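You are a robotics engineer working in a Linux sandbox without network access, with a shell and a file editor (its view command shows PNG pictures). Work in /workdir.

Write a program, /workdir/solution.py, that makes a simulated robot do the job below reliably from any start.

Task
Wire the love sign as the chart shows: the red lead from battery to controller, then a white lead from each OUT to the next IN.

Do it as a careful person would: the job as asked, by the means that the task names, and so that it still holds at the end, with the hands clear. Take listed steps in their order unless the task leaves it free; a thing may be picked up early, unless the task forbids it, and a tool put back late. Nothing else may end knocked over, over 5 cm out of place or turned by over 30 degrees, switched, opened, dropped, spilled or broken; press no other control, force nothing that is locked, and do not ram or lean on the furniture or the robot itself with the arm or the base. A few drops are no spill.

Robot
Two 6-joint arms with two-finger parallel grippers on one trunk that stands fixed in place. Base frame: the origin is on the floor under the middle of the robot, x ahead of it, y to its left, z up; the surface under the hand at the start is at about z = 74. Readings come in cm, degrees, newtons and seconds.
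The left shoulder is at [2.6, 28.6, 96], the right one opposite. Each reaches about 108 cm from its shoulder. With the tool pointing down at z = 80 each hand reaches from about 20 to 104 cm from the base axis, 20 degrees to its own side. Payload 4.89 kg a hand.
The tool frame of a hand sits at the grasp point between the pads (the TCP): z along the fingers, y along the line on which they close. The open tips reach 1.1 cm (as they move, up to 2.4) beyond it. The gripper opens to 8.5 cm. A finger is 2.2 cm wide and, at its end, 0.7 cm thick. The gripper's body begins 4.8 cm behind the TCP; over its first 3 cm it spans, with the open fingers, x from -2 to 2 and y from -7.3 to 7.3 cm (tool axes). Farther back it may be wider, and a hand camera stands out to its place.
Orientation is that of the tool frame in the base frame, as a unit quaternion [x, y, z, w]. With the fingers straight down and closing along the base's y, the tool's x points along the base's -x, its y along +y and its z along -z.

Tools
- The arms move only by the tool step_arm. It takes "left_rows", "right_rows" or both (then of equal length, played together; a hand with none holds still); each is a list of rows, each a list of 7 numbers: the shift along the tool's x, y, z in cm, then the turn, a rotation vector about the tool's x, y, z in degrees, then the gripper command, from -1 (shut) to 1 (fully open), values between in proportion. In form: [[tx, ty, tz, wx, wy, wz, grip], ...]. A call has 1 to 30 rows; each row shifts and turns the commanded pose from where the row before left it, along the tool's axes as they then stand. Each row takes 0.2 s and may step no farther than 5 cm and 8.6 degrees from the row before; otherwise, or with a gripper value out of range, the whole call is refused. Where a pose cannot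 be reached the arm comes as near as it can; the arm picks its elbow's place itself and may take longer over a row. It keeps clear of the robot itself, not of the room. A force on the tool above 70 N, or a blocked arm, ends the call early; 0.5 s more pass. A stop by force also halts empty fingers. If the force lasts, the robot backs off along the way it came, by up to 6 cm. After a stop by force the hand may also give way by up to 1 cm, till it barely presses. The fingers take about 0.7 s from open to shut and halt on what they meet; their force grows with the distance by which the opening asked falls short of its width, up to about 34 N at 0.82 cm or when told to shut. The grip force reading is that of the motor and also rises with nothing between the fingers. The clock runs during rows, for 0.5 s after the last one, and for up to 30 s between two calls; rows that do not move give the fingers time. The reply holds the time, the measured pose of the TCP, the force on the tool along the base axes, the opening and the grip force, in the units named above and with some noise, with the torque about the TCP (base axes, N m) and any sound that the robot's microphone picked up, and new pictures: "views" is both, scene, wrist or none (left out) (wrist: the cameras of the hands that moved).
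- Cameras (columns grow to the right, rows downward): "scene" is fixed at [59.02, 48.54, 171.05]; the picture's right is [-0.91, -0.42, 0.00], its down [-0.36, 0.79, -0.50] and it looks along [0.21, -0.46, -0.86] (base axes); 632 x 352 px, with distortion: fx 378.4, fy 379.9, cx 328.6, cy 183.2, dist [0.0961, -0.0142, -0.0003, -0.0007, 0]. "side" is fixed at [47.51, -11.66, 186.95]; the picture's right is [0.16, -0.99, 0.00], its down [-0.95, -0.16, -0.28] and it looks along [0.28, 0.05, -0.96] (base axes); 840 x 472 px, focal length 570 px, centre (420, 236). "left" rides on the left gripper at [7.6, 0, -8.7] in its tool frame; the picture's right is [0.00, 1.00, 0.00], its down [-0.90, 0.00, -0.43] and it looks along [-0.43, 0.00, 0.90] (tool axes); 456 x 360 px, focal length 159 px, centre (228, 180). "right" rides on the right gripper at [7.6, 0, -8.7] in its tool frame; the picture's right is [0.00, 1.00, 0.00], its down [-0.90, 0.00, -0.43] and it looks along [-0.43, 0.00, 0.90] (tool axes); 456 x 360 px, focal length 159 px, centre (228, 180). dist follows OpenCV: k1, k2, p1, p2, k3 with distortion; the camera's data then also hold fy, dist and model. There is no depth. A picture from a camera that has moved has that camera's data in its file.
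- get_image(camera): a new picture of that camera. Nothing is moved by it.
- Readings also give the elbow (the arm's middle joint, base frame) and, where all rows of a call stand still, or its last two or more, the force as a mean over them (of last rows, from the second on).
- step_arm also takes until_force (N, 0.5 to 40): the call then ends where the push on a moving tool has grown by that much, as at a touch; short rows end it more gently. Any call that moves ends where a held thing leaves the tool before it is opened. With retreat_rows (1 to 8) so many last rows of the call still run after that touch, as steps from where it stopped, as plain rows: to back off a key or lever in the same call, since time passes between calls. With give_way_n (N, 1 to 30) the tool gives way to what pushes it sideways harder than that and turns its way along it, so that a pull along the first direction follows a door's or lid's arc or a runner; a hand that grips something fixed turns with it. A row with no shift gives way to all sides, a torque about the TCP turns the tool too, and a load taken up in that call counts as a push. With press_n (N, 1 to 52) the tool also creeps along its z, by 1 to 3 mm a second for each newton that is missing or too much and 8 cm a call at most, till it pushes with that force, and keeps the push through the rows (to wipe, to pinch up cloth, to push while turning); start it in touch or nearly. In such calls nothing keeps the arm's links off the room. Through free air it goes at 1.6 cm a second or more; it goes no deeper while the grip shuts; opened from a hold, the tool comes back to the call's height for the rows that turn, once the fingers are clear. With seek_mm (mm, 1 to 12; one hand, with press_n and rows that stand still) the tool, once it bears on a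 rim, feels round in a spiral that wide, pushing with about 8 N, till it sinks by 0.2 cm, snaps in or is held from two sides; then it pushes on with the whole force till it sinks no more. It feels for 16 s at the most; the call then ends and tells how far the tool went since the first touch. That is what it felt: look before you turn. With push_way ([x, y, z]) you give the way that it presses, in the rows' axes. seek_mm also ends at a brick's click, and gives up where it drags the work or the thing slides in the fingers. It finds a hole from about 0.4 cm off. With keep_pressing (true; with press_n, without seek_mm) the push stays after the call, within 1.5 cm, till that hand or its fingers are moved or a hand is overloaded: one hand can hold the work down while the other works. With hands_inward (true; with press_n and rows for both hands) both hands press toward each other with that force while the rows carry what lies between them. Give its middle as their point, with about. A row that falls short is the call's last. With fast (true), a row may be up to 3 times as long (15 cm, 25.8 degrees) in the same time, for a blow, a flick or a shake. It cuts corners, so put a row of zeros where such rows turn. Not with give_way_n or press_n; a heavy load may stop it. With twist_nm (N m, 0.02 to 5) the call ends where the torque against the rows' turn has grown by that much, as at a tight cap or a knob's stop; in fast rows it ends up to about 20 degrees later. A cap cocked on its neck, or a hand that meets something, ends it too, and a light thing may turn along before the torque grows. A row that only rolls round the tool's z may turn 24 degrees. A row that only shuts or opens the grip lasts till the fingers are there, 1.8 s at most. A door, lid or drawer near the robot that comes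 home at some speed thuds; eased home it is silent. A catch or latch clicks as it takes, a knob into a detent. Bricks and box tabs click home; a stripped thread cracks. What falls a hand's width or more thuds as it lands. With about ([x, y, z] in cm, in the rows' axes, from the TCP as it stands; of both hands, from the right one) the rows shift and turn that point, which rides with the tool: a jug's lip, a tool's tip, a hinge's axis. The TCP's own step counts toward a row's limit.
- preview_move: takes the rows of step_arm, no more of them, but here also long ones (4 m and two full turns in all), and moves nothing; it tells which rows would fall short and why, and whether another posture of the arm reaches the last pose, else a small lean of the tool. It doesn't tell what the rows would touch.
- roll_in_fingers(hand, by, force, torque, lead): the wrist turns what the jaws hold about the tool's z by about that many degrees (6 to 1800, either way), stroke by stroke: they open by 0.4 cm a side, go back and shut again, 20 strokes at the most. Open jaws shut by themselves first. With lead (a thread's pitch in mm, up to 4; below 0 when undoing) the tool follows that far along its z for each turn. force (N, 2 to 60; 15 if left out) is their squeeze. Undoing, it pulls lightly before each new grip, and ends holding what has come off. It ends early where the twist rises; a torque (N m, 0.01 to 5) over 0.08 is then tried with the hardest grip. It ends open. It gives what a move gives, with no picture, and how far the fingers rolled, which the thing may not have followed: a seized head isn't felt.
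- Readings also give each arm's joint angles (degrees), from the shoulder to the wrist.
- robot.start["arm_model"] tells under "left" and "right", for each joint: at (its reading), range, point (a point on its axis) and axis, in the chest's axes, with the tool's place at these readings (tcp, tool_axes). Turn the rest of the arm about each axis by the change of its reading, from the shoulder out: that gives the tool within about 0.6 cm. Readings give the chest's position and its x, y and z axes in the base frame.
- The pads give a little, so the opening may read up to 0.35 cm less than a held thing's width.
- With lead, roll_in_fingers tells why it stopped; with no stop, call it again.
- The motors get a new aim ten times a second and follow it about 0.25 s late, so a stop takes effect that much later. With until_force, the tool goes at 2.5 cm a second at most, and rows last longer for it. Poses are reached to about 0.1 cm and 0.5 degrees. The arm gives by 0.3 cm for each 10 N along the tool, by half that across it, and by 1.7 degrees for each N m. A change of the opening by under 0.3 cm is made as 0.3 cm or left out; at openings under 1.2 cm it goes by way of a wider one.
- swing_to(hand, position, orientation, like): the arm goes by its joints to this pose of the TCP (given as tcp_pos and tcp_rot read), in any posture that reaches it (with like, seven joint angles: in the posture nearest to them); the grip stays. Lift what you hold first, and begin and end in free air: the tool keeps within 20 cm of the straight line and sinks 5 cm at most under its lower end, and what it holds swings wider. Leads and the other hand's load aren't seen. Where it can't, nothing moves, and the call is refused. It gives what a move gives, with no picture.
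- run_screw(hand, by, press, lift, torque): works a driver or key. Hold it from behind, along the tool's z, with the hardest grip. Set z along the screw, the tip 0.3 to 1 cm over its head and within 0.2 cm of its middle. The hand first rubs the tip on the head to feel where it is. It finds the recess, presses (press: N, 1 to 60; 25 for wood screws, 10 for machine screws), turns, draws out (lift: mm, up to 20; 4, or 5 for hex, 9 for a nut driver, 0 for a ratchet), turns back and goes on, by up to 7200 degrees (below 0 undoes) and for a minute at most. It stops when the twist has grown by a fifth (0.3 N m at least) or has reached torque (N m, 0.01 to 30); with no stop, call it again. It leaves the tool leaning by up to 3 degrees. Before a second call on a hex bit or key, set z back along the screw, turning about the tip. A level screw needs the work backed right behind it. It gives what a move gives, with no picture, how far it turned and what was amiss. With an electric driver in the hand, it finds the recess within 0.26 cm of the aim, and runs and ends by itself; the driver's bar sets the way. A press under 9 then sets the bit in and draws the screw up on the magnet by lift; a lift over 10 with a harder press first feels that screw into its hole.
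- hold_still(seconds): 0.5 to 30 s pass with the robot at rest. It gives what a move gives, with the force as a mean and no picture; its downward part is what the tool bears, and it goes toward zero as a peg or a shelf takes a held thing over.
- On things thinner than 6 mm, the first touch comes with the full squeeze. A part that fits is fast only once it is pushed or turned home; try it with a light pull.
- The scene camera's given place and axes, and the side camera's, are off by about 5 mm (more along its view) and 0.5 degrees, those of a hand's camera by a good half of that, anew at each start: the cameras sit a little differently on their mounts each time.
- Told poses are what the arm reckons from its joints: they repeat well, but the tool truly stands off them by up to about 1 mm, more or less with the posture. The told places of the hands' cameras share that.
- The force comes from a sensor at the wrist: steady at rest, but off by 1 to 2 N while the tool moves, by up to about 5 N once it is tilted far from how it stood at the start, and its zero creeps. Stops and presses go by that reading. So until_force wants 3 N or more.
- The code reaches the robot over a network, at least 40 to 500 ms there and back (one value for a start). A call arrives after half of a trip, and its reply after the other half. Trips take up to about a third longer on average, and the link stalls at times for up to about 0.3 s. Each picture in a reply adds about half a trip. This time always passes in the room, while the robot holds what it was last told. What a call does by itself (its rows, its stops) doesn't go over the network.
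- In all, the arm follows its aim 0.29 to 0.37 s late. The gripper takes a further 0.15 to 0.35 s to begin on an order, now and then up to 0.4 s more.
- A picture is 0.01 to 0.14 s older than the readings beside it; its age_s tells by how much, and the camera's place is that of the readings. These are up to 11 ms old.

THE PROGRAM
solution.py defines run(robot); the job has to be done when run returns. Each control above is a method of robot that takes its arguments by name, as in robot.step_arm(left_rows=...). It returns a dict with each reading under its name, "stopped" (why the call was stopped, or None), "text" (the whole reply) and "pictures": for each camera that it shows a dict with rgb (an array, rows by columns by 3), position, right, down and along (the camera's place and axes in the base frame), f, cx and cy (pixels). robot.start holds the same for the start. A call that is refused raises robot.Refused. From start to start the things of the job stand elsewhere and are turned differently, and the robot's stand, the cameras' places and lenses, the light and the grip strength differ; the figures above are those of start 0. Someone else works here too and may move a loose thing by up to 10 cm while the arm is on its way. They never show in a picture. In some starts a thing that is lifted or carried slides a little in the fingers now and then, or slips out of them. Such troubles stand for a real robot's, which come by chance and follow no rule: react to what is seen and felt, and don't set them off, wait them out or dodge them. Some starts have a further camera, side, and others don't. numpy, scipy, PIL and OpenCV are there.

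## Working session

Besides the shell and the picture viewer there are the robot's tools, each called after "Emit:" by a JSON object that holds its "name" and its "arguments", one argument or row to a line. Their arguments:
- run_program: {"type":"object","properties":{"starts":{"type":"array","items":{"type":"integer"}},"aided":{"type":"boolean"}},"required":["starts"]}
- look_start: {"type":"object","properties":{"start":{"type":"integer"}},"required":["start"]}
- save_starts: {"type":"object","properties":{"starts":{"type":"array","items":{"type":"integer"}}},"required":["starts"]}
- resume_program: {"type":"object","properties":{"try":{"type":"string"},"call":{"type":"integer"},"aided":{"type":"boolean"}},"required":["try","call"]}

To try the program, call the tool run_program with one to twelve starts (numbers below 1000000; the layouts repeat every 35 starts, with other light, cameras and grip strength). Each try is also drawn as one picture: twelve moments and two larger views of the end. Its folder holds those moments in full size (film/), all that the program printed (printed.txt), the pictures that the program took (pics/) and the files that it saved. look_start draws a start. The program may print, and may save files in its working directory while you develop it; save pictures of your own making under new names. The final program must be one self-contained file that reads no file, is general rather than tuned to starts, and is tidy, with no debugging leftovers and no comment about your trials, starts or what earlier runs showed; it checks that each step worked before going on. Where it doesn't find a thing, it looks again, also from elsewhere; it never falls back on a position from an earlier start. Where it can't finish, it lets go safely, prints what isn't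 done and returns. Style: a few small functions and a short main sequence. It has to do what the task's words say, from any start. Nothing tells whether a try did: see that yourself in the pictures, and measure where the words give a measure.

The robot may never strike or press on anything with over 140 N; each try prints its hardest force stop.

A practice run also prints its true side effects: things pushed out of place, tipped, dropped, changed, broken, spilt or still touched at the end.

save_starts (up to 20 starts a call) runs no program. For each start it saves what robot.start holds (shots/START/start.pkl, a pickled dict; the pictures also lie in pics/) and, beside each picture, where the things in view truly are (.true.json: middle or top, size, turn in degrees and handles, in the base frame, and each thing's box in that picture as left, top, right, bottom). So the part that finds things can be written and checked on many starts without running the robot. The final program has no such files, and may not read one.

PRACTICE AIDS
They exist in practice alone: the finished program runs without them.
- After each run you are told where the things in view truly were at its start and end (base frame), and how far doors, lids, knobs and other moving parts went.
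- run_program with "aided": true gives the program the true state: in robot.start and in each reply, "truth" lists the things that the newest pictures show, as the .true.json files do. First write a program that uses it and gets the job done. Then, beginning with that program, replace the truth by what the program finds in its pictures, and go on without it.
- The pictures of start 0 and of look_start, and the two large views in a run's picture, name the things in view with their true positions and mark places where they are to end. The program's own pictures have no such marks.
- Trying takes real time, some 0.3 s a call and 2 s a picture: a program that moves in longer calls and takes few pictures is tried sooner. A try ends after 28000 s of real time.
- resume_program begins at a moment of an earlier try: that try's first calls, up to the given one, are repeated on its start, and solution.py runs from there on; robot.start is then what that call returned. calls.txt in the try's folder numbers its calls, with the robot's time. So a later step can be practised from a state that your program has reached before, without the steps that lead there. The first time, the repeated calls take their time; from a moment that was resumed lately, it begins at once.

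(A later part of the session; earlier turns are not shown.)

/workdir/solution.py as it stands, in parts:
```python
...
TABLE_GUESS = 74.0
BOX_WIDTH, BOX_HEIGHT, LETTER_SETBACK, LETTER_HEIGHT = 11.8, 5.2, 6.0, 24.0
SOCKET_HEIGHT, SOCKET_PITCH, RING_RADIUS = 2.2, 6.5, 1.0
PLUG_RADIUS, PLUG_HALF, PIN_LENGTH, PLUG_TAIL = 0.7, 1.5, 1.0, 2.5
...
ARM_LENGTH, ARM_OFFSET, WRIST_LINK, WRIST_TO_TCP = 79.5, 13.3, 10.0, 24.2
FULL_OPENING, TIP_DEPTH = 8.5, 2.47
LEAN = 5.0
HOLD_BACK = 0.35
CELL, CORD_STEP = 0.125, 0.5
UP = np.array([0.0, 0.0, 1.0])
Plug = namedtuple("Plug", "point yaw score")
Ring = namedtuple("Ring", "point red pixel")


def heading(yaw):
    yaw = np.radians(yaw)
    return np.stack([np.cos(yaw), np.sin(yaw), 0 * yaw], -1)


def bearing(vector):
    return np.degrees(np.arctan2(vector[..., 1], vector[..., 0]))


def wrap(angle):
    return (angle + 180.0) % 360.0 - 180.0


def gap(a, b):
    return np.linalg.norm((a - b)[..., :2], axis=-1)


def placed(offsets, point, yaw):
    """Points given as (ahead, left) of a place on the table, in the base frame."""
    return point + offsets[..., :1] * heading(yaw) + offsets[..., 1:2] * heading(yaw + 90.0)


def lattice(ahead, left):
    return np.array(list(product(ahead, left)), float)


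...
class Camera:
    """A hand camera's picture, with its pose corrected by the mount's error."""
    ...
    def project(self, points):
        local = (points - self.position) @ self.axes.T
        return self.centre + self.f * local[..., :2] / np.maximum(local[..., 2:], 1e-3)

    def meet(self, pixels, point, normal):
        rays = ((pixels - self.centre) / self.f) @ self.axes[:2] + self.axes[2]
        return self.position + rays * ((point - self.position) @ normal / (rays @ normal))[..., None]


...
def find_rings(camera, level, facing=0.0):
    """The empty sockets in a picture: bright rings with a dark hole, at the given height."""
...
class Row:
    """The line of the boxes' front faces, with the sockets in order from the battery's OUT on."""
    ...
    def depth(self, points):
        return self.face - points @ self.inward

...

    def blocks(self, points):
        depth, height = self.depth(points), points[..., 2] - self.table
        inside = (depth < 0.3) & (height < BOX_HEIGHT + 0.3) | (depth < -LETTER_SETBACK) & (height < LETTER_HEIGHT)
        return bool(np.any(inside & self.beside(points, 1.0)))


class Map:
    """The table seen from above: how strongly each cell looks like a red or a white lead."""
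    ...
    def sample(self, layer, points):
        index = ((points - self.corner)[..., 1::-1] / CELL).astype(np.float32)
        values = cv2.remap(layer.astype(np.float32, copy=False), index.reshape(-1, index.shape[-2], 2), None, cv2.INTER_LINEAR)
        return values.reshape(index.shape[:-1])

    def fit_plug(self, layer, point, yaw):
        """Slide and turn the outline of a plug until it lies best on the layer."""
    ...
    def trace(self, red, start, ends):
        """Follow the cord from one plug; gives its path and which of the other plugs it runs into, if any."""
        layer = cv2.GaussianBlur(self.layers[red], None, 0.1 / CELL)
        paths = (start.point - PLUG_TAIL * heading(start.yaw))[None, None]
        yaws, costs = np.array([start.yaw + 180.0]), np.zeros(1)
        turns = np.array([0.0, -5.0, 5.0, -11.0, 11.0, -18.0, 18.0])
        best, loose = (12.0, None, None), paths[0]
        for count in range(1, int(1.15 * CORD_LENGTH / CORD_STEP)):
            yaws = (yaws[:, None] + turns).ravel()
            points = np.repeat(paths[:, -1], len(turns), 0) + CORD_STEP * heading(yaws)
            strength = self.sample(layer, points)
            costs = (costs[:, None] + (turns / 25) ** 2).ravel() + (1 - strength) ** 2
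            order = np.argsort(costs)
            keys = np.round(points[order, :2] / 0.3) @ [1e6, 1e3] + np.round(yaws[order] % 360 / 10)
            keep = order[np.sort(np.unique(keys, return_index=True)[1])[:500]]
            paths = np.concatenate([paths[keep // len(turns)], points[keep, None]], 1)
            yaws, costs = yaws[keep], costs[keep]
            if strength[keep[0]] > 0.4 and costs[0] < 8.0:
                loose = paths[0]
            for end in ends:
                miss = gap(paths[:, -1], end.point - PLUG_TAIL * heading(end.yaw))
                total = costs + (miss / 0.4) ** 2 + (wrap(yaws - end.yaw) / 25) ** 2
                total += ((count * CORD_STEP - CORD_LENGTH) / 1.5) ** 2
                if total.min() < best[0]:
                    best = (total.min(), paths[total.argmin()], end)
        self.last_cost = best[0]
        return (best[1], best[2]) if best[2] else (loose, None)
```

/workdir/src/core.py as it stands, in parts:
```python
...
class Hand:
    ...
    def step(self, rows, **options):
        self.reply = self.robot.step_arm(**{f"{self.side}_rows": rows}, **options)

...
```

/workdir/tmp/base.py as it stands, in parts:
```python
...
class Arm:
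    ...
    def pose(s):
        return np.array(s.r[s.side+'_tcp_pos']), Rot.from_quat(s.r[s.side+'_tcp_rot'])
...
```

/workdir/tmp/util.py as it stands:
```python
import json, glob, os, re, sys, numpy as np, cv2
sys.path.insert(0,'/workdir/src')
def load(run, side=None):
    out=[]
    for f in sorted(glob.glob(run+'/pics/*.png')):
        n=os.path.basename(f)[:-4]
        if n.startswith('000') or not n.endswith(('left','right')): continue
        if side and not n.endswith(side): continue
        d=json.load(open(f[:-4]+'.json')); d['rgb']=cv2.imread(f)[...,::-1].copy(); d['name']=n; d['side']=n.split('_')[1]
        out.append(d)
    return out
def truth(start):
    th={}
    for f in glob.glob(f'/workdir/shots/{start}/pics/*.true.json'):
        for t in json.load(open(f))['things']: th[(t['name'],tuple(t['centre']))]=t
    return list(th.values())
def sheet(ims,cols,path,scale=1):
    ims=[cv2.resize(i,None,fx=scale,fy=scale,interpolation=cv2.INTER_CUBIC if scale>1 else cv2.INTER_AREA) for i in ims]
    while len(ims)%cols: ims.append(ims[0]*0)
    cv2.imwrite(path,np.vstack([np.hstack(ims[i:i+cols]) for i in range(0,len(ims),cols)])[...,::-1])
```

```bash
cd /workdir && cp solution.py src/seeing_v1.py && python - <<'EOF'
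s=open('solution.py').read()
s=s.replace("        self.last_cost = best[0]\n","")
s=s.replace('''FULL_OPENING, TIP_DEPTH = 8.5, 2.47
LEAN = 5.0
HOLD_BACK = 0.35
''','''FULL_OPENING, NARROW_OPENING, GRIP_DEPTH, TIP_LENGTH = 8.5, 2.4, 1.85, 0.62
LEAN, HOLD_BACK = 5.0, 0.35
HANG_HEIGHT, LANDING_DISTANCE = 32.0, 28.5
ATTEMPTS = 8
''')
s=s.replace('''Ring = namedtuple("Ring", "point red pixel")
''','''Ring = namedtuple("Ring", "point red pixel")
Lead = namedtuple("Lead", "plug path partner")


class Setback(Exception):
    """A step did not work."""
''')
s+='''

def calibrate(pictures, level, facing):
    """The camera mount's error and the rings' places that agree best with all the pictures."""
    rings, sights = [], []
    for number, picture in enumerate(pictures):
        camera = Camera(picture, np.zeros(6))
        for ring in find_rings(camera, level, facing):
            if np.linalg.norm(ring.point - camera.position) < 32:
                same = [i for i, known in enumerate(rings) if gap(known.point, ring.point) < 2.5] or [len(rings)]
                rings += [ring] * (same[0] == len(rings))
                sights.append((number, same[0], ring.pixel))
    if len(sights) < len(rings) + 6:
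        raise Setback("too few sockets are in sight")

    def misses(values):
        cameras, points = [Camera(picture, values[:6]) for picture in pictures], values[7:].reshape(-1, 3)
        pixels = [cameras[number].project(points[i]) - pixel for number, i, pixel in sights]
        return np.r_[np.ravel(pixels) / 0.25, values[:6] / 0.27, (points[:, 2] - values[6]) / 0.01]

    values = least_squares(misses, np.r_[np.zeros(6), level, np.ravel([r.point for r in rings])], loss="soft_l1").x
    return values[:6], values[6]


# ---------------------------------------------------------------- moving

class Hand:
    """One arm, steered by the point between its fingertips, the tool's yaw and its lean."""

    def __init__(self, robot, side):
        self.robot, self.side, self.reply = robot, side, robot.start
        self.sign = 1.0 if side == "left" else -1.0
        self.base = np.add(robot.start["chest position"], robot.start["arm_model"][side]["point"][0])
        self.home = self.base + [44.0, 13.0 * self.sign, 6.0]
        self.yaw, self.lean, self.opening, self.mount = 0.0, 0.0, FULL_OPENING, np.zeros(6)

    def read(self, name):
        return np.array(self.reply[f"{self.side}_{name}"], float)

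    @property
    def rotation(self):
        return Rotation.from_quat(self.read("tcp_rot"))

    @property
    def point(self):
        return self.read("tcp_pos") + self.rotation.apply(GRIP_DEPTH * UP)

    def arm_plane(self, wrist):
        return bearing(wrist - self.base) + self.sign * np.degrees(np.arcsin(ARM_OFFSET / gap(wrist, self.base)))

    def posture(self, point, yaw, lean):
        """The tool's rotation at a pose, and how far it had to be tipped for the arm to reach."""
        tips = np.arange(0.0, 46.0)
        rotations = (Rotation.from_rotvec(tips[:, None] * heading(self.arm_plane(point) - 90.0), degrees=True)
                     * Rotation.from_euler("ZY", [yaw, 180.0 - lean], degrees=True))
        fingers = rotations.apply(UP)
        wrists = point - (WRIST_TO_TCP + GRIP_DEPTH) * fingers
        links = np.cross(fingers, heading(self.arm_plane(wrists) + 90.0))
        spans = wrists - WRIST_LINK * links / np.linalg.norm(links, axis=1, keepdims=True) - self.base
        least = np.maximum(np.linalg.norm(spans, axis=1), np.hypot(ARM_LENGTH, ARM_OFFSET)).argmin()
        return rotations[least], tips[least]

    def reaches(self, point, yaw):
        return self.posture(point, yaw, LEAN)[1] == 0 and abs(wrap(yaw - self.arm_plane(point))) < 165

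    def rows_to(self, frames):
        position, rotation, rows = self.read("tcp_pos"), self.rotation, []
        for point, goal in frames:
            shift = point - goal.apply(GRIP_DEPTH * UP) - position
            turn = (rotation.inv() * goal).as_rotvec(degrees=True)
            count = int(max(np.linalg.norm(shift) / 4.9, np.linalg.norm(turn) / 8.4)) + 1
            for _ in range(count):
                rows.append([*rotation.inv().apply(shift / count), *turn / count])
                rotation = rotation * Rotation.from_rotvec(turn / count, degrees=True)
            position = position + shift
        return rows

    def send(self, rows, **options):
        rows = [[*map(float, row), 2 * self.opening / FULL_OPENING - 1] for row in rows]
        for first in range(0, len(rows), 30):
            self.reply = self.robot.step_arm(**{f"{self.side}_rows": rows[first:first + 30]}, **options)
            if self.reply["stopped"]:
                break

    def move(self, points, yaw=None, lean=LEAN, pace=4.0, **options):
        """Go through the points, turning to the yaw and lean on the way to the first; true unless stopped."""
        points, frames = np.atleast_2d(points), []
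        plane = self.arm_plane(points[0])
        yaw = self.yaw if yaw is None else plane + wrap(yaw - plane)
        poses = [np.r_[self.point, self.yaw, self.lean]] + [np.r_[point, yaw, lean] for point in points]
        for a, b in zip(poses, poses[1:]):
            count = int(max(np.linalg.norm((b - a)[:3]) / pace, np.linalg.norm((b - a)[3:]) / 7.5)) + 1
            frames += [(pose[:3], self.posture(pose[:3], *pose[3:])[0]) for pose in np.linspace(a, b, count + 1)[1:]]
        self.send(self.rows_to(frames) + [np.zeros(6)], **options)
        self.yaw, self.lean = yaw, lean
        return not self.reply["stopped"]

    def go(self, points, yaw=None, lean=LEAN, pace=4.0):
        if not self.move(points, yaw, lean, pace):
            raise Setback(f"the {self.side} arm was stopped ({self.reply['stopped']})")

    def open_to(self, opening):
        self.opening = opening
        self.send([np.zeros(6)])

    def holds(self, width):
        return abs(self.read("grip_width") - width) < 0.2

    def look(self):
        return Camera(self.robot.get_image(camera=self.side)["pictures"][self.side], self.mount)

    def look_from(self, point, yaw, lean):
        self.go(point, yaw, lean)
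        return self.look()

    def park(self):
        if gap(self.point, self.home) > 1.0:
            self.move(np.r_[self.point[:2], max(self.point[2], self.home[2] - 14.0)], lean=self.lean)
            self.move(self.home, 0.0)


class Cell:
    """Both hands and what is known of the sign."""

    def __init__(self, robot):
        self.hands = [Hand(robot, "left"), Hand(robot, "right")]
        self.row = None

    def use(self, hand):
        for other in self.hands:
            if other is not hand:
                other.park()
        return hand

    def nearest(self, point):
        return self.use(min(self.hands, key=lambda hand: gap(hand.base, point)))


# ---------------------------------------------------------------- the sign

def merged(rings):
    """One ring for each socket, from left to right; of two sights of a socket the earlier counts."""
    kept = []
    for ring in rings:
        if all(gap(ring.point, other.point) > 3.0 for other in kept):
            kept.append(ring)
    return sorted(kept, key=lambda ring: -ring.point[1])


def study_sockets(hand):
    """Find the sockets on this hand's side and use them to calibrate its camera."""
    level = TABLE_GUESS + SOCKET_HEIGHT
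    for ahead, aside in product((63.0, 53.0), (12.0, 28.0, -4.0)):
        rings = merged(find_rings(hand.look_from([ahead, aside * hand.sign, level + 14.0], 0.0, 45.0), level))
        if len(rings) >= 5:
            break
    else:
        raise Setback("the sockets are not in sight")
    middle = min((ring.point for ring in rings[1:-1]), key=lambda point: abs(point[1] - 14.0 * hand.sign))
    views = [(-11, 0, 8.5, 0, 45), (-8.5, 7, 5.5, -55, 30), (-8.5, -7, 5.5, 55, 30), (-6.5, 0, 6, 0, 15), (-6.5, 9 * hand.sign, 6, 0, 25)]
    pictures = [hand.look_from(middle + view[:3], *view[3:]).picture for view in views]
    hand.mount, level = calibrate(pictures, level, 0.0)
    cameras = [Camera(picture, hand.mount) for picture in pictures[::-1]]
    cameras.append(hand.look_from(middle + [-18, 16 * hand.sign, 10], 0.0, 45.0))
    return [(np.linalg.norm(ring.point - camera.position), ring) for camera in cameras for ring in find_rings(camera, level)]


def find_row(cell):
    sights = [sight for hand in cell.hands for sight in study_sockets(cell.use(hand))]
    rings = merged(ring for _, ring in sorted(sights, key=lambda sight: sight[0]))
    if [ring.red for ring in rings] != [True] * 2 + [False] * 8:
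        raise Setback("the two red and eight white sockets are not all in sight")
    cell.row = Row([ring.point for ring in rings])


def find_socket(hand, row, index):
    """Look closely at a socket, past whatever the fingers hold, and note where it is."""
    for back, aside, height in ((5.0, -3.5, 5.0), (5.0, 3.5, 5.0), (7.0, 0.0, 9.0)):
        camera = hand.look_from(row.sockets[index] - back * row.inward + aside * row.left + height * UP, row.facing, LEAN)
        for ring in find_rings(camera, row.level, row.facing):
            if abs((ring.point - row.sockets[index]) @ row.left) < SOCKET_PITCH / 2:
                row.sockets[index] = ring.point
                return ring.point
    raise Setback("the socket is not in sight")


def back_box(cell, index):
    """Slide a socket's box square against the rail, which has to hold it against the plug."""
    row = cell.row
    middle = row.sockets[index] + (-1) ** index * SOCKET_PITCH / 2 * row.left + 1.2 * UP
    hand = cell.nearest(middle)
    hand.opening = 7.0
    hand.go([middle - 6.5 * row.inward + 8.0 * UP, middle - 6.5 * row.inward], row.facing, 15.0)
    hand.move(middle + row.depth(middle) * row.inward, lean=15.0, pace=0.3, until_force=18.0)
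    hand.go([hand.point - 2.0 * row.inward, hand.point - 2.0 * row.inward + 6.0 * UP], lean=15.0)
    row.sockets[index] += row.depth(row.sockets[index]) * row.inward
    if abs(row.depth(find_socket(hand, row, index))) > 0.5:
        raise Setback("a box does not go back to the rail")


# ---------------------------------------------------------------- the leads

def view_table(hand, row, point):
    place = point + (row.depth(point) - 13.5) * row.inward
    return hand.look_from(np.r_[place[:2], row.table + 22.0], row.facing, 10.0)


def survey(cell):
    row = cell.row
    places = np.linspace(row.sockets[0] + 13.0 * row.left, row.sockets[-1] - 13.0 * row.left, 5)
    if gap(cell.hands[0].point, cell.hands[0].home) < 1.0:
        places = places[::-1]
    return Map([view_table(cell.nearest(place), row, place) for place in places], row)


def loose_leads(table, row, index):
    """The leads of a socket's colour that lie loose, once for each of their plugs."""
    red = index < 2
    plugs = [plug for plug in table.plugs(red) if not row.seated(plug, index)]
    return [Lead(plug, *table.trace(red, plug, [other for other in plugs if other is not plug])) for plug in plugs]


def grip_point(plug, row):
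    return np.r_[(plug.point - HOLD_BACK * heading(plug.yaw))[:2], row.table + PLUG_RADIUS]


def fits(hand, row, point, yaw):
    """Whether the hand reaches there and keeps clear of the boxes and letters."""
    parts = ((lattice((-1.2, 1.2), (-2.0, 2.0)), 0.0), (lattice((-2.2, 1.5), (-4.6, 4.6)), BOX_HEIGHT - 1.0),
             (lattice((-10.5,), (-2.5, 2.5)), 10.0))
    return hand.reaches(point, yaw) and not any(row.blocks(placed(spots, point + z * UP, yaw)) for spots, z in parts)


def crowding(table, point, yaw):
    """How much of the ground under the open fingers is taken by other things."""
    spots = lattice(np.arange(-1.25, 1.3, 0.125), (-2.0, -1.75, -1.5, -1.25, 1.25, 1.5, 1.75, 2.0))
    return float(table.sample(table.clutter > 0.5, placed(spots, point, yaw)).mean())


def pinch(hand, row, point, yaw, width):
    """Feel down to the table, shut the fingers there and check what they hold."""
    hand.go([point + 3.0 * UP, point + 0.8 * UP], yaw)
    hand.move(point - 0.5 * UP, pace=0.12, until_force=4.0)
    hand.go(hand.point + 0.08 * UP)
    hand.open_to(0.0)
    if not hand.holds(width):
        raise Setback("the fingers missed")


def take(hand, row, plug, red):
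    """Look again from close by and take the plug, with its pin pointing ahead."""
    hand.opening = NARROW_OPENING
    point = grip_point(plug, row)
    hand.go(np.r_[hand.point[:2], max(hand.point[2], row.table + 9.0)], lean=hand.lean)
    table = Map([hand.look_from(point + 8.5 * UP, plug.yaw, LEAN)], row, PLUG_RADIUS)
    close = table.fit_plug(table.layers[red], plug.point, plug.yaw)
    point = grip_point(close, row)
    if close.score < 0.6 or not fits(hand, row, point, close.yaw):
        raise Setback("the plug is not where it was")
    pinch(hand, row, point, close.yaw, 2 * PLUG_RADIUS)
    return hand.point[2] - point[2]


def carry(hand, points, yaw=None, pace=2.0):
    hand.go(points, yaw, pace=pace)
    if not hand.holds(2 * PLUG_RADIUS):
        raise Setback("the plug slipped out")


def lay(hand, row, end, yaw):
    """Lift the held lead clear, then lay it out straight behind its plug, which ends at the given place."""
    top = row.table + HANG_HEIGHT
    carry(hand, np.r_[hand.point[:2], top])
    heights = np.arange(28.0, end[2] - row.table, -2.0)
    path = [np.r_[(end - 24.0 * (h / 28.0) ** 2 * heading(yaw))[:2], row.table + h] for h in heights]
    carry(hand, np.r_[path[0][:2], top], yaw)
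    hand.robot.hold_still(seconds=2.0)
    carry(hand, path + [end])


def landing_yaw(table, row, end, yaws, takers):
    """The direction in which to lay a lead so that its far plug comes to lie in the open."""
    def cost(yaw):
        point = np.r_[(end - LANDING_DISTANCE * heading(yaw))[:2], row.table + PLUG_RADIUS]
        spots = lattice(np.arange(-3.0, 3.1, 0.25), np.arange(-5.0, 5.1, 0.25))
        weights = np.exp(-(spots[:, 1] / 4.0) ** 2)
        taken = table.sample(table.clutter, placed(spots, point, yaw)) @ weights / weights.sum()
        handy = [any(fits(hand, row, point + aside * heading(yaw + 90.0), yaw + 180.0) for hand in takers) for aside in (-2.5, 2.5)]
        return 20.0 * taken + 2.0 * handy.count(False) + abs(yaw - yaws[0]) / 60.0
    return min(yaws, key=cost)


def push_home(hand, row, index, rise):
    """Push the held plug into a socket till it clicks, and let go of it."""
    socket = find_socket(hand, row, index)
    seat = socket - (PLUG_HALF + HOLD_BACK) * row.inward + rise * UP
    ready = seat - (PIN_LENGTH + 0.8) * row.inward
    carry(hand, [ready + 1.5 * UP, ready], row.facing)
    hand.go(ready)
    hand.move(seat + 1.2 * row.inward, pace=0.15, until_force=24.0)
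    clicked = "snap" in str(hand.reply.get("heard"))
    if not clicked and (seat - hand.point) @ row.inward > 0.3:
        hand.go(ready - 2.0 * row.inward)
        raise Setback("the plug did not go in")
    let_go(hand)


def let_go(hand):
    hand.open_to(NARROW_OPENING)
    hand.go(hand.point + 7.0 * UP)


def takers_for(cell, index):
    row = cell.row
    seat = row.sockets[index] - (PLUG_HALF + HOLD_BACK) * row.inward
    return [hand for hand in cell.hands if hand.reaches(seat, row.facing)] or [cell.nearest(seat)]


def plug_first(cell, index):
    """Plug a loose lead into an OUT socket, with its other end laid ready."""
    row, table = cell.row, survey(cell)
    takers, options = takers_for(cell, index), []
    for lead, hand in product(loose_leads(table, row, index), cell.hands):
        point = grip_point(lead.plug, row)
        if fits(hand, row, point, lead.plug.yaw):
            cost = (400 * crowding(table, point, lead.plug.yaw) + 60 * (hand not in takers) + 100 * (lead.partner is None)
                    - lead.path.mean(0) @ row.left + 0.2 * gap(point, hand.base))
            options.append((cost, lead, hand))
    if not options:
        raise Setback("no lead lies where it can be taken")
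    _, lead, hand = min(options, key=lambda option: option[0])
    rise = take(cell.use(hand), row, lead.plug, index < 2)
    if hand not in takers:
        end = np.r_[row.face - 20.0, -4.0 * hand.sign, row.table + PLUG_RADIUS + rise + 0.1]
        lay(hand, row, end, -90.0 * hand.sign)
        let_go(hand)
        raise Setback("the lead was passed to the other hand")
    end = row.sockets[index] - 5.5 * row.inward + 3.0 * UP
    lay(hand, row, end, landing_yaw(table, row, end, row.facing + np.array([65, 60, 70, 55, 75, 50, 80, 45, 85]), takers_for(cell, index + 1)))
    push_home(hand, row, index, rise)


def plug_second(cell, index):
    """Follow the lead from the OUT before this socket to its other plug, and plug that in."""
    row, takers = cell.row, takers_for(cell, index)
    camera = view_table(cell.use(takers[-1]), row, row.sockets[index] - 8.0 * row.left)
    table = Map([camera], row)
    tail = camera.meet(camera.project(row.sockets[index - 1] - (PLUG_HALF + PLUG_TAIL) * row.inward), table.corner, UP)
    plugs = [plug for plug in table.plugs(index < 2) if not row.seated(plug, index)]
    path, plug = table.trace(index < 2, Plug(tail + PLUG_TAIL * row.inward, row.facing, 1.0), plugs)
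    if plug is None:
        raise Setback("the lead's other plug is not in sight")
    hands = [hand for hand in takers[::-1] if fits(hand, row, grip_point(plug, row), plug.yaw)]
    if not hands:
        raise Setback("the lead's other plug cannot be taken")
    rise = take(cell.use(hands[0]), row, plug, index < 2)
    carry(hands[0], hands[0].point + 4.0 * UP + 1.5 * heading(bearing(row.sockets[index] - hands[0].point)))
    push_home(hands[0], row, index, rise)


def put_down(cell):
    for hand in cell.hands:
        if hand.opening == 0.0:
            hand.move(np.r_[hand.point[:2], cell.row.table + PLUG_RADIUS + 0.3], pace=2.0)
            hand.open_to(NARROW_OPENING)
            hand.move(hand.point + 7.0 * UP)


def persist(step, cell, *arguments):
    for _ in range(ATTEMPTS):
        try:
            return step(cell, *arguments)
        except Setback as setback:
            print("Trying again:", setback)
            reason = setback
            put_down(cell)
    raise reason


def run(robot):
    cell = Cell(robot)
    try:
        persist(find_row, cell)
        for index in (9, 0):
            persist(back_box, cell, index)
        for index in range(0, 10, 2):
            persist(plug_first, cell, index)
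            persist(plug_second, cell, index + 1)
    except Setback as setback:
        print("Not done:", setback)
    for hand in cell.hands:
        hand.park()
'''
s=s.replace('''    def blocks(self, points):''','''    def seated(self, plug, count):
        """Whether a plug is one of those in the first so many sockets."""
        return bool(np.any(gap(self.sockets[:count] - PLUG_HALF * self.inward, plug.point) < 2.5))

    def blocks(self, points):''')
open('src/sol.py','w').write(s)
EOF
cat > src/debug.py <<'EOF'


# ================================================================ DEV ONLY
import functools, time as _time
np.set_printoptions(precision=2, suppress=True, linewidth=200)
_S = {"t": 0.0, "n": 0, "calls": 0}
def _short(v):
    if isinstance(v, Hand): return v.side
    if isinstance(v, Plug): return "plug(%.2f,%.2f,%.0f,s%.2f)" % (*v.point[:2], v.yaw, v.score)
    if isinstance(v, (Row, Cell, Map)): return ""
    if isinstance(v, (float, np.floating)): return "%.2f" % v
    if isinstance(v, np.ndarray): return str(v) if v.size < 8 else "."
    return str(v)[:60]
def _wrap(name):
    f = globals()[name]
    @functools.wraps(f)
    def g(*a, **k):
        print("[%.0f c%d] %s" % (_S["t"], _S["calls"], name), *[_short(v) for v in a])
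        r = f(*a, **k)
        if r is not None and not isinstance(r, (list, Map)): print("     ->", name, _short(r))
        return r
    globals()[name] = g
for _n in "find_row back_box find_socket take pinch lay push_home plug_first plug_second drag check_seated check_sign".split():
    if _n in globals(): _wrap(_n)
_cal = calibrate
def calibrate(*a):
    r = _cal(*a); print("calibrate", r); return r
_send = Hand.send
def _send2(self, rows, **o):
    _send(self, rows, **o); r = self.reply; _S["t"] = r["time"]
    if o or r["stopped"] or r.get("heard") or len(rows) == 1:
        print("     send", self.side, self.point, "F", self.read("contact_force"), "w", self.read("grip_width"), (r["stopped"] or "")[:70], r.get("heard") or "")
Hand.send = _send2
_move = Hand.move
def _move2(self, points, *a, **k):
    ok = _move(self, points, *a, **k)
    e = self.point - np.atleast_2d(points)[-1]
    if ok and np.linalg.norm(e) > 0.3: print("     SHORT", self.side, np.atleast_2d(points)[-1], e, self.read("joint angles"))
    return ok
Hand.move = _move2
_trace, _plugs = Map.trace, Map.plugs
def _draw(M):
    im = np.stack([M.clutter, M.layers[False], M.layers[False] + .3 * ~M.seen], -1); im = (np.clip(im, 0, 1) * 200).astype(np.uint8).copy()
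    px = lambda p: tuple(np.round((p - M.corner)[1::-1] / CELL).astype(int).tolist())
    for p in M._P: cv2.arrowedLine(im, px(p.point), px(p.point + 4 * heading(p.yaw)), (0, 255, 0), 1, tipLength=.3)
    for path, end in M._T: cv2.polylines(im, [np.array([px(q) for q in path])], False, (0, 160, 255) if end else (255, 255, 0), 1)
    cv2.imwrite(M._name, im[::-1, ::-1, ::-1])
def _plugs2(self, red, *a):
    r = _plugs(self, red, *a); _S["n"] += 1
    self._P, self._T, self._name = r, [], "map%02d.png" % _S["n"]
    print("     map%02d" % _S["n"], *[_short(p) for p in r]); _draw(self)
    return r
def _trace2(self, *a):
    r = _trace(self, *a)
    if hasattr(self, "_T"): self._T.append(r[:2]); _draw(self)
    return r
Map.plugs, Map.trace = _plugs2, _trace2
class _Count:
    def __init__(self, robot): self._r = robot
    def __getattr__(self, n):
        v = getattr(self._r, n)
        if n in ("step_arm", "get_image", "hold_still"): _S["calls"] += 1
        return v
_run = run
def run(robot):
    t = _time.time(); _run(_Count(robot)); print("END sim %.0f s real %.0f s calls %d" % (_S["t"], _time.time() - t, _S["calls"]))
EOF
cat > build.sh <<'EOF'
#!/bin/bash
cd /workdir
if [ "$1" = final ]; then cp src/sol.py solution.py; else cat src/sol.py src/debug.py > solution.py; fi
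python -c "import solution" && wc -l src/sol.py
EOF
chmod +x build.sh; ./build.sh
```

```text
637 src/sol.py
```

Emit:
{"name": "run_program", "arguments": {
  "starts": [0]
}}

```text
start 0: the program ran to its end; ended at 573 s after 323 calls; force stops 0; side effects: none; picture: runs/008_start0/film.png
truly, at the start (base frame, cm): red lead middle [77.5, 8.3, 74.5]; red plug middle [82.1, 22.5, 74.7], turned -26.0 degrees; red plug middle [75.0, -6.4, 74.7], turned 179.0 degrees; white lead middle [76.0, 18.5, 74.3]; white plug middle [73.5, 33.2, 74.7], turned -169.0 degrees; white plug middle [79.6, 4.0, 74.7], turned 12.0 degrees; white lead middle [63.0, 13.0, 74.3]; white plug middle [65.8, 27.7, 74.7], turned -13.0 degrees; white plug middle [59.2, -1.4, 74.7], turned 167.0 degrees; white lead middle [69.4, -30.0, 74.5]; white plug middle [75.1, -16.3, 74.7], turned 163.0 degrees; white plug middle [65.6, -44.4, 74.7], turned -10.0 degrees; white lead middle [70.0, -34.6, 74.3]; white plug middle [66.4, -20.1, 74.7], turned 10.0 degrees; white plug middle [72.8, -49.2, 74.7], turned -168.0 degrees; neon e letter middle [87.6, -43.8, 82.2], turned -98.0 degrees
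truly, at the end (base frame, cm): red lead middle [70.2, 10.6, 74.7]; red plug middle [78.3, 19.7, 74.7], turned -96.0 degrees; red plug middle [72.5, -2.3, 74.7], turned -128.0 degrees; white lead middle [75.9, 17.9, 74.3]; white plug middle [73.5, 32.6, 74.7], turned -170.0 degrees; white plug middle [79.5, 3.4, 74.7], turned 14.0 degrees; white lead middle [64.0, 13.0, 74.3]; white plug middle [65.9, 27.7, 74.7], turned -7.0 degrees; white plug middle [59.2, -1.0, 74.7], turned 157.0 degrees; white lead middle [69.4, -30.0, 74.5]; white plug middle [75.1, -16.3, 74.7], turned 162.0 degrees; white plug middle [65.6, -44.4, 74.7], turned -10.0 degrees; white lead middle [70.0, -34.6, 74.3]; white plug middle [66.4, -20.1, 74.7], turned 10.0 degrees; white plug middle [72.8, -49.2, 74.7], turned -168.0 degrees
0.80)
[348 c199] take left  plug(78.57,12.59,55,s0.80) True
[353 c202] pinch left  [78.33 12.3  74.82] 55.50 1.40
     send left [78.37 12.27 74.96] F [-0.6  0.3  1.1] w 2.43 stopped in row 9 (left hand): the force on the tool changed by as much 
     send left [78.37 12.28 75.01] F [-0.3  0.8  0.6] w 1.36  
     -> take 0.19
[359 c206] lay left  [79.42 19.55 79.32] 65.03
[375 c210] push_home left  0 0.19
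[375 c210] find_socket left  0
Trying again: the socket is not in sight
     send left [77.87 19.51 75.1 ] F [ 0.1 -0.4 -0.3] w 2.43  
[386 c219] plug_first  0
     map06 plug(78.21,19.53,34,s0.85) plug(82.35,-6.84,-44,s0.79)
[407 c233] take left  plug(78.21,19.53,34,s0.85) True
[411 c236] pinch left  [77.93 19.37 74.82] 33.75 1.40
     send left [78.01 19.37 74.63] F [0.  0.1 1.1] w 2.43 stopped in row 13 (left hand): the force on the tool changed by as muc 
     send left [78.02 19.36 74.74] F [-0.3  0.1 -0.1] w 1.36  
     -> take -0.08
[419 c240] lay left  [79.42 19.55 79.32] 65.03
[435 c244] push_home left  0 -0.08
[435 c244] find_socket left  0
Trying again: the socket is not in sight
     send left [77.89 19.58 75.13] F [-0.4 -0.2  0. ] w 2.43  
[445 c253] plug_first  0
     map07 plug(78.22,19.74,2,s0.83) plug(79.40,-1.73,-18,s0.80)
[467 c267] take left  plug(78.22,19.74,2,s0.83) True
[472 c270] pinch left  [77.75 19.81 74.82] 1.50 1.40
     send left [77.8  19.84 74.64] F [-0.3  0.3  0.4] w 2.43 stopped in row 12 (left hand): the force on the tool changed by as muc 
     send left [77.8 19.8 74.7] F [ 0.2 -0.4 -0.2] w 1.36  
     -> take -0.12
[479 c274] lay left  [79.42 19.55 79.32] 65.03
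[495 c278] push_home left  0 -0.12
[495 c278] find_socket left  0
Trying again: the socket is not in sight
     send left [77.93 19.51 75.13] F [-0.4 -0.3  0.3] w 2.43  
[506 c287] plug_first  0
     map08 plug(70.45,-2.21,-42,s0.82) plug(78.32,19.54,-8,s0.80)
[527 c301] take left  plug(78.32,19.54,-8,s0.80) True
[533 c304] pinch left  [77.88 19.68 74.82] -8.25 1.40
     send left [77.95 19.67 74.62] F [-0.2 -0.1  1. ] w 2.43 stopped in row 13 (left hand): the force on the tool changed by as muc 
     send left [77.98 19.67 74.71] F [-0.1 -0.1 -0.2] w 1.36  
     -> take -0.11
[541 c308] lay left  [79.42 19.55 79.32] 65.03
[557 c312] push_home left  0 -0.11
[557 c312] find_socket left  0
Trying again: the socket is not in sight
     send left [77.92 19.52 75.21] F [-0.4 -0.1 -0.2] w 2.43  
Not done: the socket is not in sight
END sim 572 s real 291 s calls 323
```

```bash
cd /workdir && head -70 runs/008_start0/printed.txt; ls runs/008_start0 runs/008_start0/pics | head -80; sed -n 1,70p runs/008_start0/calls.txt | cut -c1-120
```

```text
[0 c0] find_row 
calibrate (array([-0.03, -0.04, -0.17, -0.24, -0.13, -0.03]), np.float64(76.13915186645006))
calibrate (array([ 0.17, -0.02,  0.33,  0.08, -0.05,  0.18]), np.float64(76.3152091202059))
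[44 c32] back_box  9
     send right [ 82.44 -43.53  77.47] F [ 0.2  0.3 -1. ] w 7.01 stopped in row 20 (right hand): the force on the tool changed by as mu 
[54 c35] find_socket right  9
     -> find_socket [ 84.12 -40.38  76.32]
Trying again: a box does not go back to the rail
[55 c37] back_box  9
     send right [ 84.08 -43.71  77.64] F [-0.5  0.2 -0.5] w 7.04 stopped in row 25 (right hand): the force on the tool changed by as mu 
[64 c40] find_socket right  9
     -> find_socket [ 85.09 -40.62  76.32]
[65 c42] back_box  0
     send left [84.1  22.76 77.46] F [-2.7 -0.3  0.8] w 7.04 stopped in row 25 (left hand): the force on the tool changed by as muc 
[80 c47] find_socket left  0
     -> find_socket [84.92 19.55 76.32]
[82 c49] plug_first  0
     map01 plug(74.97,-6.33,-92,s0.81) plug(81.97,22.45,64,s0.78)
[104 c63] take left  plug(74.97,-6.33,-92,s0.81) True
[110 c66] pinch left  [74.99 -5.98 74.82] -92.25 1.40
     send left [75.02 -5.98 74.62] F [-0.4  0.2  0.9] w 2.37 stopped in row 11 (left hand): the force on the tool changed by as muc 
     send left [74.98 -5.98 74.74] F [ 0.1  0.6 -0.1] w 1.36  
     -> take -0.08
[117 c70] lay left  [79.42 19.55 79.32] 65.03
[135 c74] push_home left  0 -0.08
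[135 c74] find_socket left  0
Trying again: the socket is not in sight
     send left [77.97 19.61 75.12] F [0.  0.1 0.3] w 2.43  
[145 c83] plug_first  0
     SHORT left [ 49.98  54.99 102.  ] [-0.21 -0.08 -0.22] [-35.4  -8.3   0.  114.5 110.   86.9 -34.8]
     map02 plug(66.32,0.87,-70,s0.87) plug(78.02,20.96,-9,s0.78)
[167 c97] take left  plug(66.32,0.87,-70,s0.87) True
     SHORT left [66.2   1.2  83.32] [-0.12  0.07 -0.35] [ 22.3  38.4   0.   83.9 125.6  86.7 -47.4]
[172 c100] pinch left  [66.22  1.28 74.82] -69.75 1.40
     send left [66.2   1.23 74.63] F [0.  0.2 0.7] w 2.43 stopped in row 11 (left hand): the force on the tool changed by as muc 
     send left [66.2   1.25 74.73] F [ 0.3 -0.2 -0.2] w 1.36  
     -> take -0.09
[179 c104] lay left  [79.42 19.55 79.32] 65.03
[196 c108] push_home left  0 -0.09
[196 c108] find_socket left  0
Trying again: the socket is not in sight
     send left [77.95 19.5  75.14] F [0.  0.1 0. ] w 2.43  
[206 c117] plug_first  0
     map03 plug(61.11,1.71,-116,s0.88) plug(78.30,19.96,-9,s0.81)
[228 c131] take left  plug(78.30,19.96,-9,s0.81) True
[233 c134] pinch left  [77.88 20.01 74.82] -6.75 1.40
     send left [77.82 20.   74.63] F [-0.3  0.4  0.6] w 2.43 stopped in row 11 (left hand): the force on the tool changed by as muc 
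     send left [77.83 20.   74.73] F [0.2 0.4 0.1] w 1.41  
     -> take -0.09
[240 c138] lay left  [79.42 19.55 79.32] 65.03
[256 c142] push_home left  0 -0.09
[256 c142] find_socket left  0
Trying again: the socket is not in sight
     send left [78.   19.51 75.19] F [0.1 0.  0.2] w 2.4  
[266 c151] plug_first  0
     SHORT left [ 49.98  54.99 102.  ] [ 0.27  0.17 -0.15] [-35.4  -7.8   0.  114.2 110.5  86.7 -35.8]
     map04 plug(60.68,-1.31,-119,s0.87) plug(78.17,20.07,-2,s0.81)
[288 c165] take left  plug(78.17,20.07,-2,s0.81) True
[292 c168] pinch left  [77.68 20.17 74.82] -3.00 1.40
     send left [77.71 20.21 74.64] F [0.1 0.3 1. ] w 2.4 stopped in row 13 (left hand): the force on the tool changed by as muc 
     send left [77.68 20.23 74.7 ] F [-0.2  0.3 -0.2] w 1.41  
     -> take -0.12
[300 c172] lay left  [79.42 19.55 79.32] 65.03
[316 c176] push_home left  0 -0.12
[316 c176] find_socket left  0
Trying again: the socket is not in sight
     send left [77.84 19.56 75.12] F [ 0.   0.2 -0.5] w 2.43  
[327 c185] plug_first  0
     map05 plug(73.14,-15.89,-90,s0.81) plug(78.57,12.59,55,s0.80)
[348 c199] take left  plug(78.57,12.59,55,s0.80) True
runs/008_start0:
calls.txt
film
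film.png
map01.png
map02.png
map03.png
map04.png
map05.png
map06.png
map07.png
map08.png
pics
printed.txt
solution.py

runs/008_start0/pics:
000_left.json
000_left.png
000_right.json
000_right.png
000_scene.json
000_scene.png
000_side.json
000_side.png
005_left.json
005_left.png
007_left.json
007_left.png
009_left.json
009_left.png
012_left.json
012_left.png
014_left.json
014_left.png
016_left.json
016_left.png
019_left.json
019_left.png
024_right.json
024_right.png
026_right.json
026_right.png
028_right.json
028_right.png
031_right.json
031_right.png
033_right.json
033_right.png
035_right.json
035_right.png
038_right.json
038_right.png
044_right.json
044_right.png
050_right.json
050_right.png
059_left.json
059_left.png
062_left.json
062_left.png
064_left.json
064_left.png
069_right.json
069_right.png
072_right.json
072_right.png
074_right.json
074_right.png
081_left.json
081_left.png
094_left.json
094_left.png
096_left.json
096_left.png
098_left.json
098_left.png
104_left.json
104_left.png
106_left.json
1 1.7 s step_arm
2 4.1 s step_arm
3 6.4 s step_arm
4 6.5 s get_image
5 8.3 s step_arm
6 8.5 s get_image
7 11.1 s step_arm
8 11.2 s get_image
9 15.1 s step_arm
10 15.2 s get_image
11 17.8 s step_arm
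12 17.9 s get_image
13 19.6 s step_arm
14 19.7 s get_image
15 21.7 s step_arm
16 21.8 s get_image
17 23.3 s step_arm
18 26.0 s step_arm
19 29.3 s step_arm
20 29.4 s get_image
21 31.2 s step_arm
22 31.3 s get_image
23 33.9 s step_arm
24 34.1 s get_image
25 38.1 s step_arm
26 38.2 s get_image
27 40.7 s step_arm
28 40.8 s get_image
29 42.4 s step_arm
30 42.5 s get_image
31 44.5 s step_arm
32 44.6 s get_image
33 47.3 s step_arm
34 52.0 s step_arm
35 53.5 s step_arm
36 54.8 s step_arm
37 54.9 s get_image
38 56.9 s step_arm
39 62.5 s step_arm
40 64.0 s step_arm
41 65.3 s step_arm
42 65.5 s get_image
43 66.8 s step_arm
44 69.6 s step_arm
45 73.5 s step_arm
46 79.0 s step_arm
47 80.5 s step_arm
48 81.9 s step_arm
49 82.0 s get_image
50 84.1 s step_arm
51 84.2 s get_image
52 86.4 s step_arm
53 86.5 s get_image
54 87.7 s step_arm
55 91.3 s step_arm
56 94.8 s step_arm
57 94.9 s get_image
58 97.1 s step_arm
59 97.3 s get_image
60 99.4 s step_arm
61 99.5 s get_image
62 101.3 s step_arm
63 103.5 s step_arm
64 105.2 s step_arm
65 109.8 s step_arm
66 109.9 s get_image
67 111.6 s step_arm
68 114.4 s step_arm
69 115.5 s step_arm
70 117.0 s step_arm
```

View /workdir/runs/008_start0/film.png

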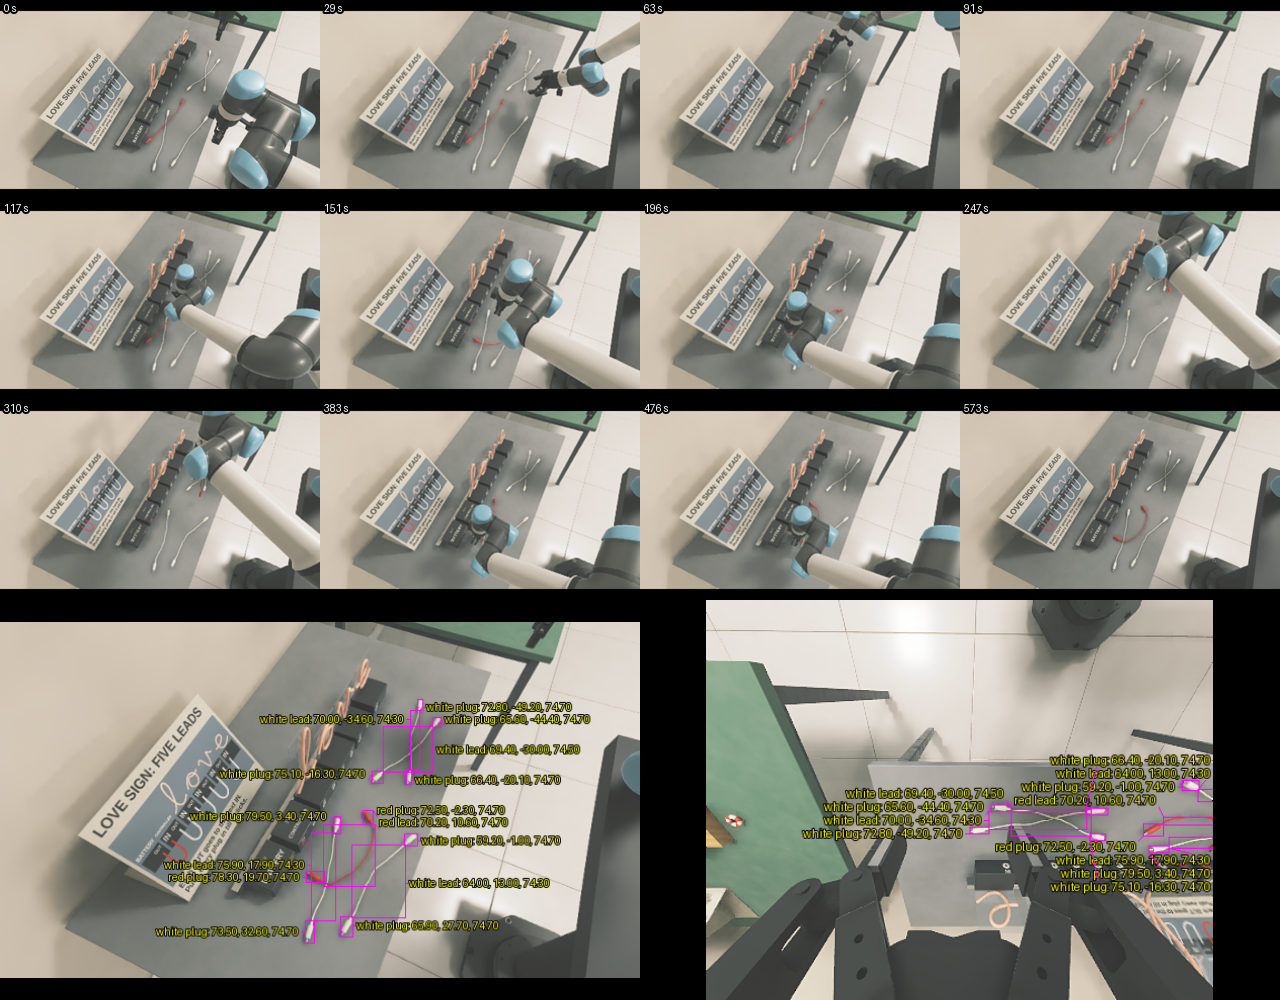

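```bash
cd /workdir && python - <<'EOF'
import sys; sys.path.insert(0,'tmp')
from util import *
P={p['name']:p for p in load('runs/008_start0')}
sheet([P[n]['rgb'] for n in ('059_left','081_left','094_left','096_left','098_left','044_right')],3,'tmp/a.png')
EOF
```

```text
(no output)
```

View /workdir/tmp/a.png

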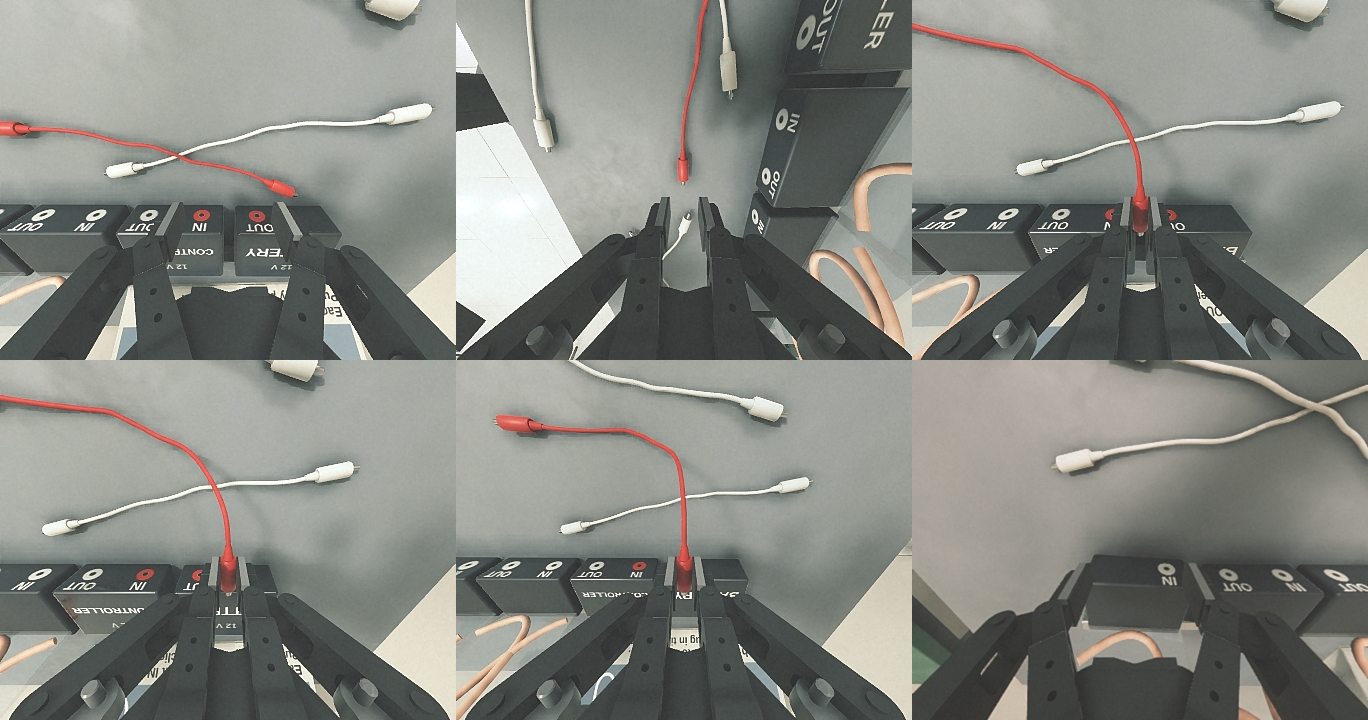

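```bash
cd /workdir && python - <<'EOF'
s=open('src/sol.py').read()
s=s.replace("((5.0, -3.5, 5.0), (5.0, 3.5, 5.0), (7.0, 0.0, 9.0))","((4.5, -5.5, 5.0), (4.5, 5.5, 5.0), (4.0, -3.0, 10.0))")
s=s.replace("until_force=18.0","until_force=25.0")
open('src/sol.py','w').write(s)
EOF
./build.sh
```

```text
637 src/sol.py
```

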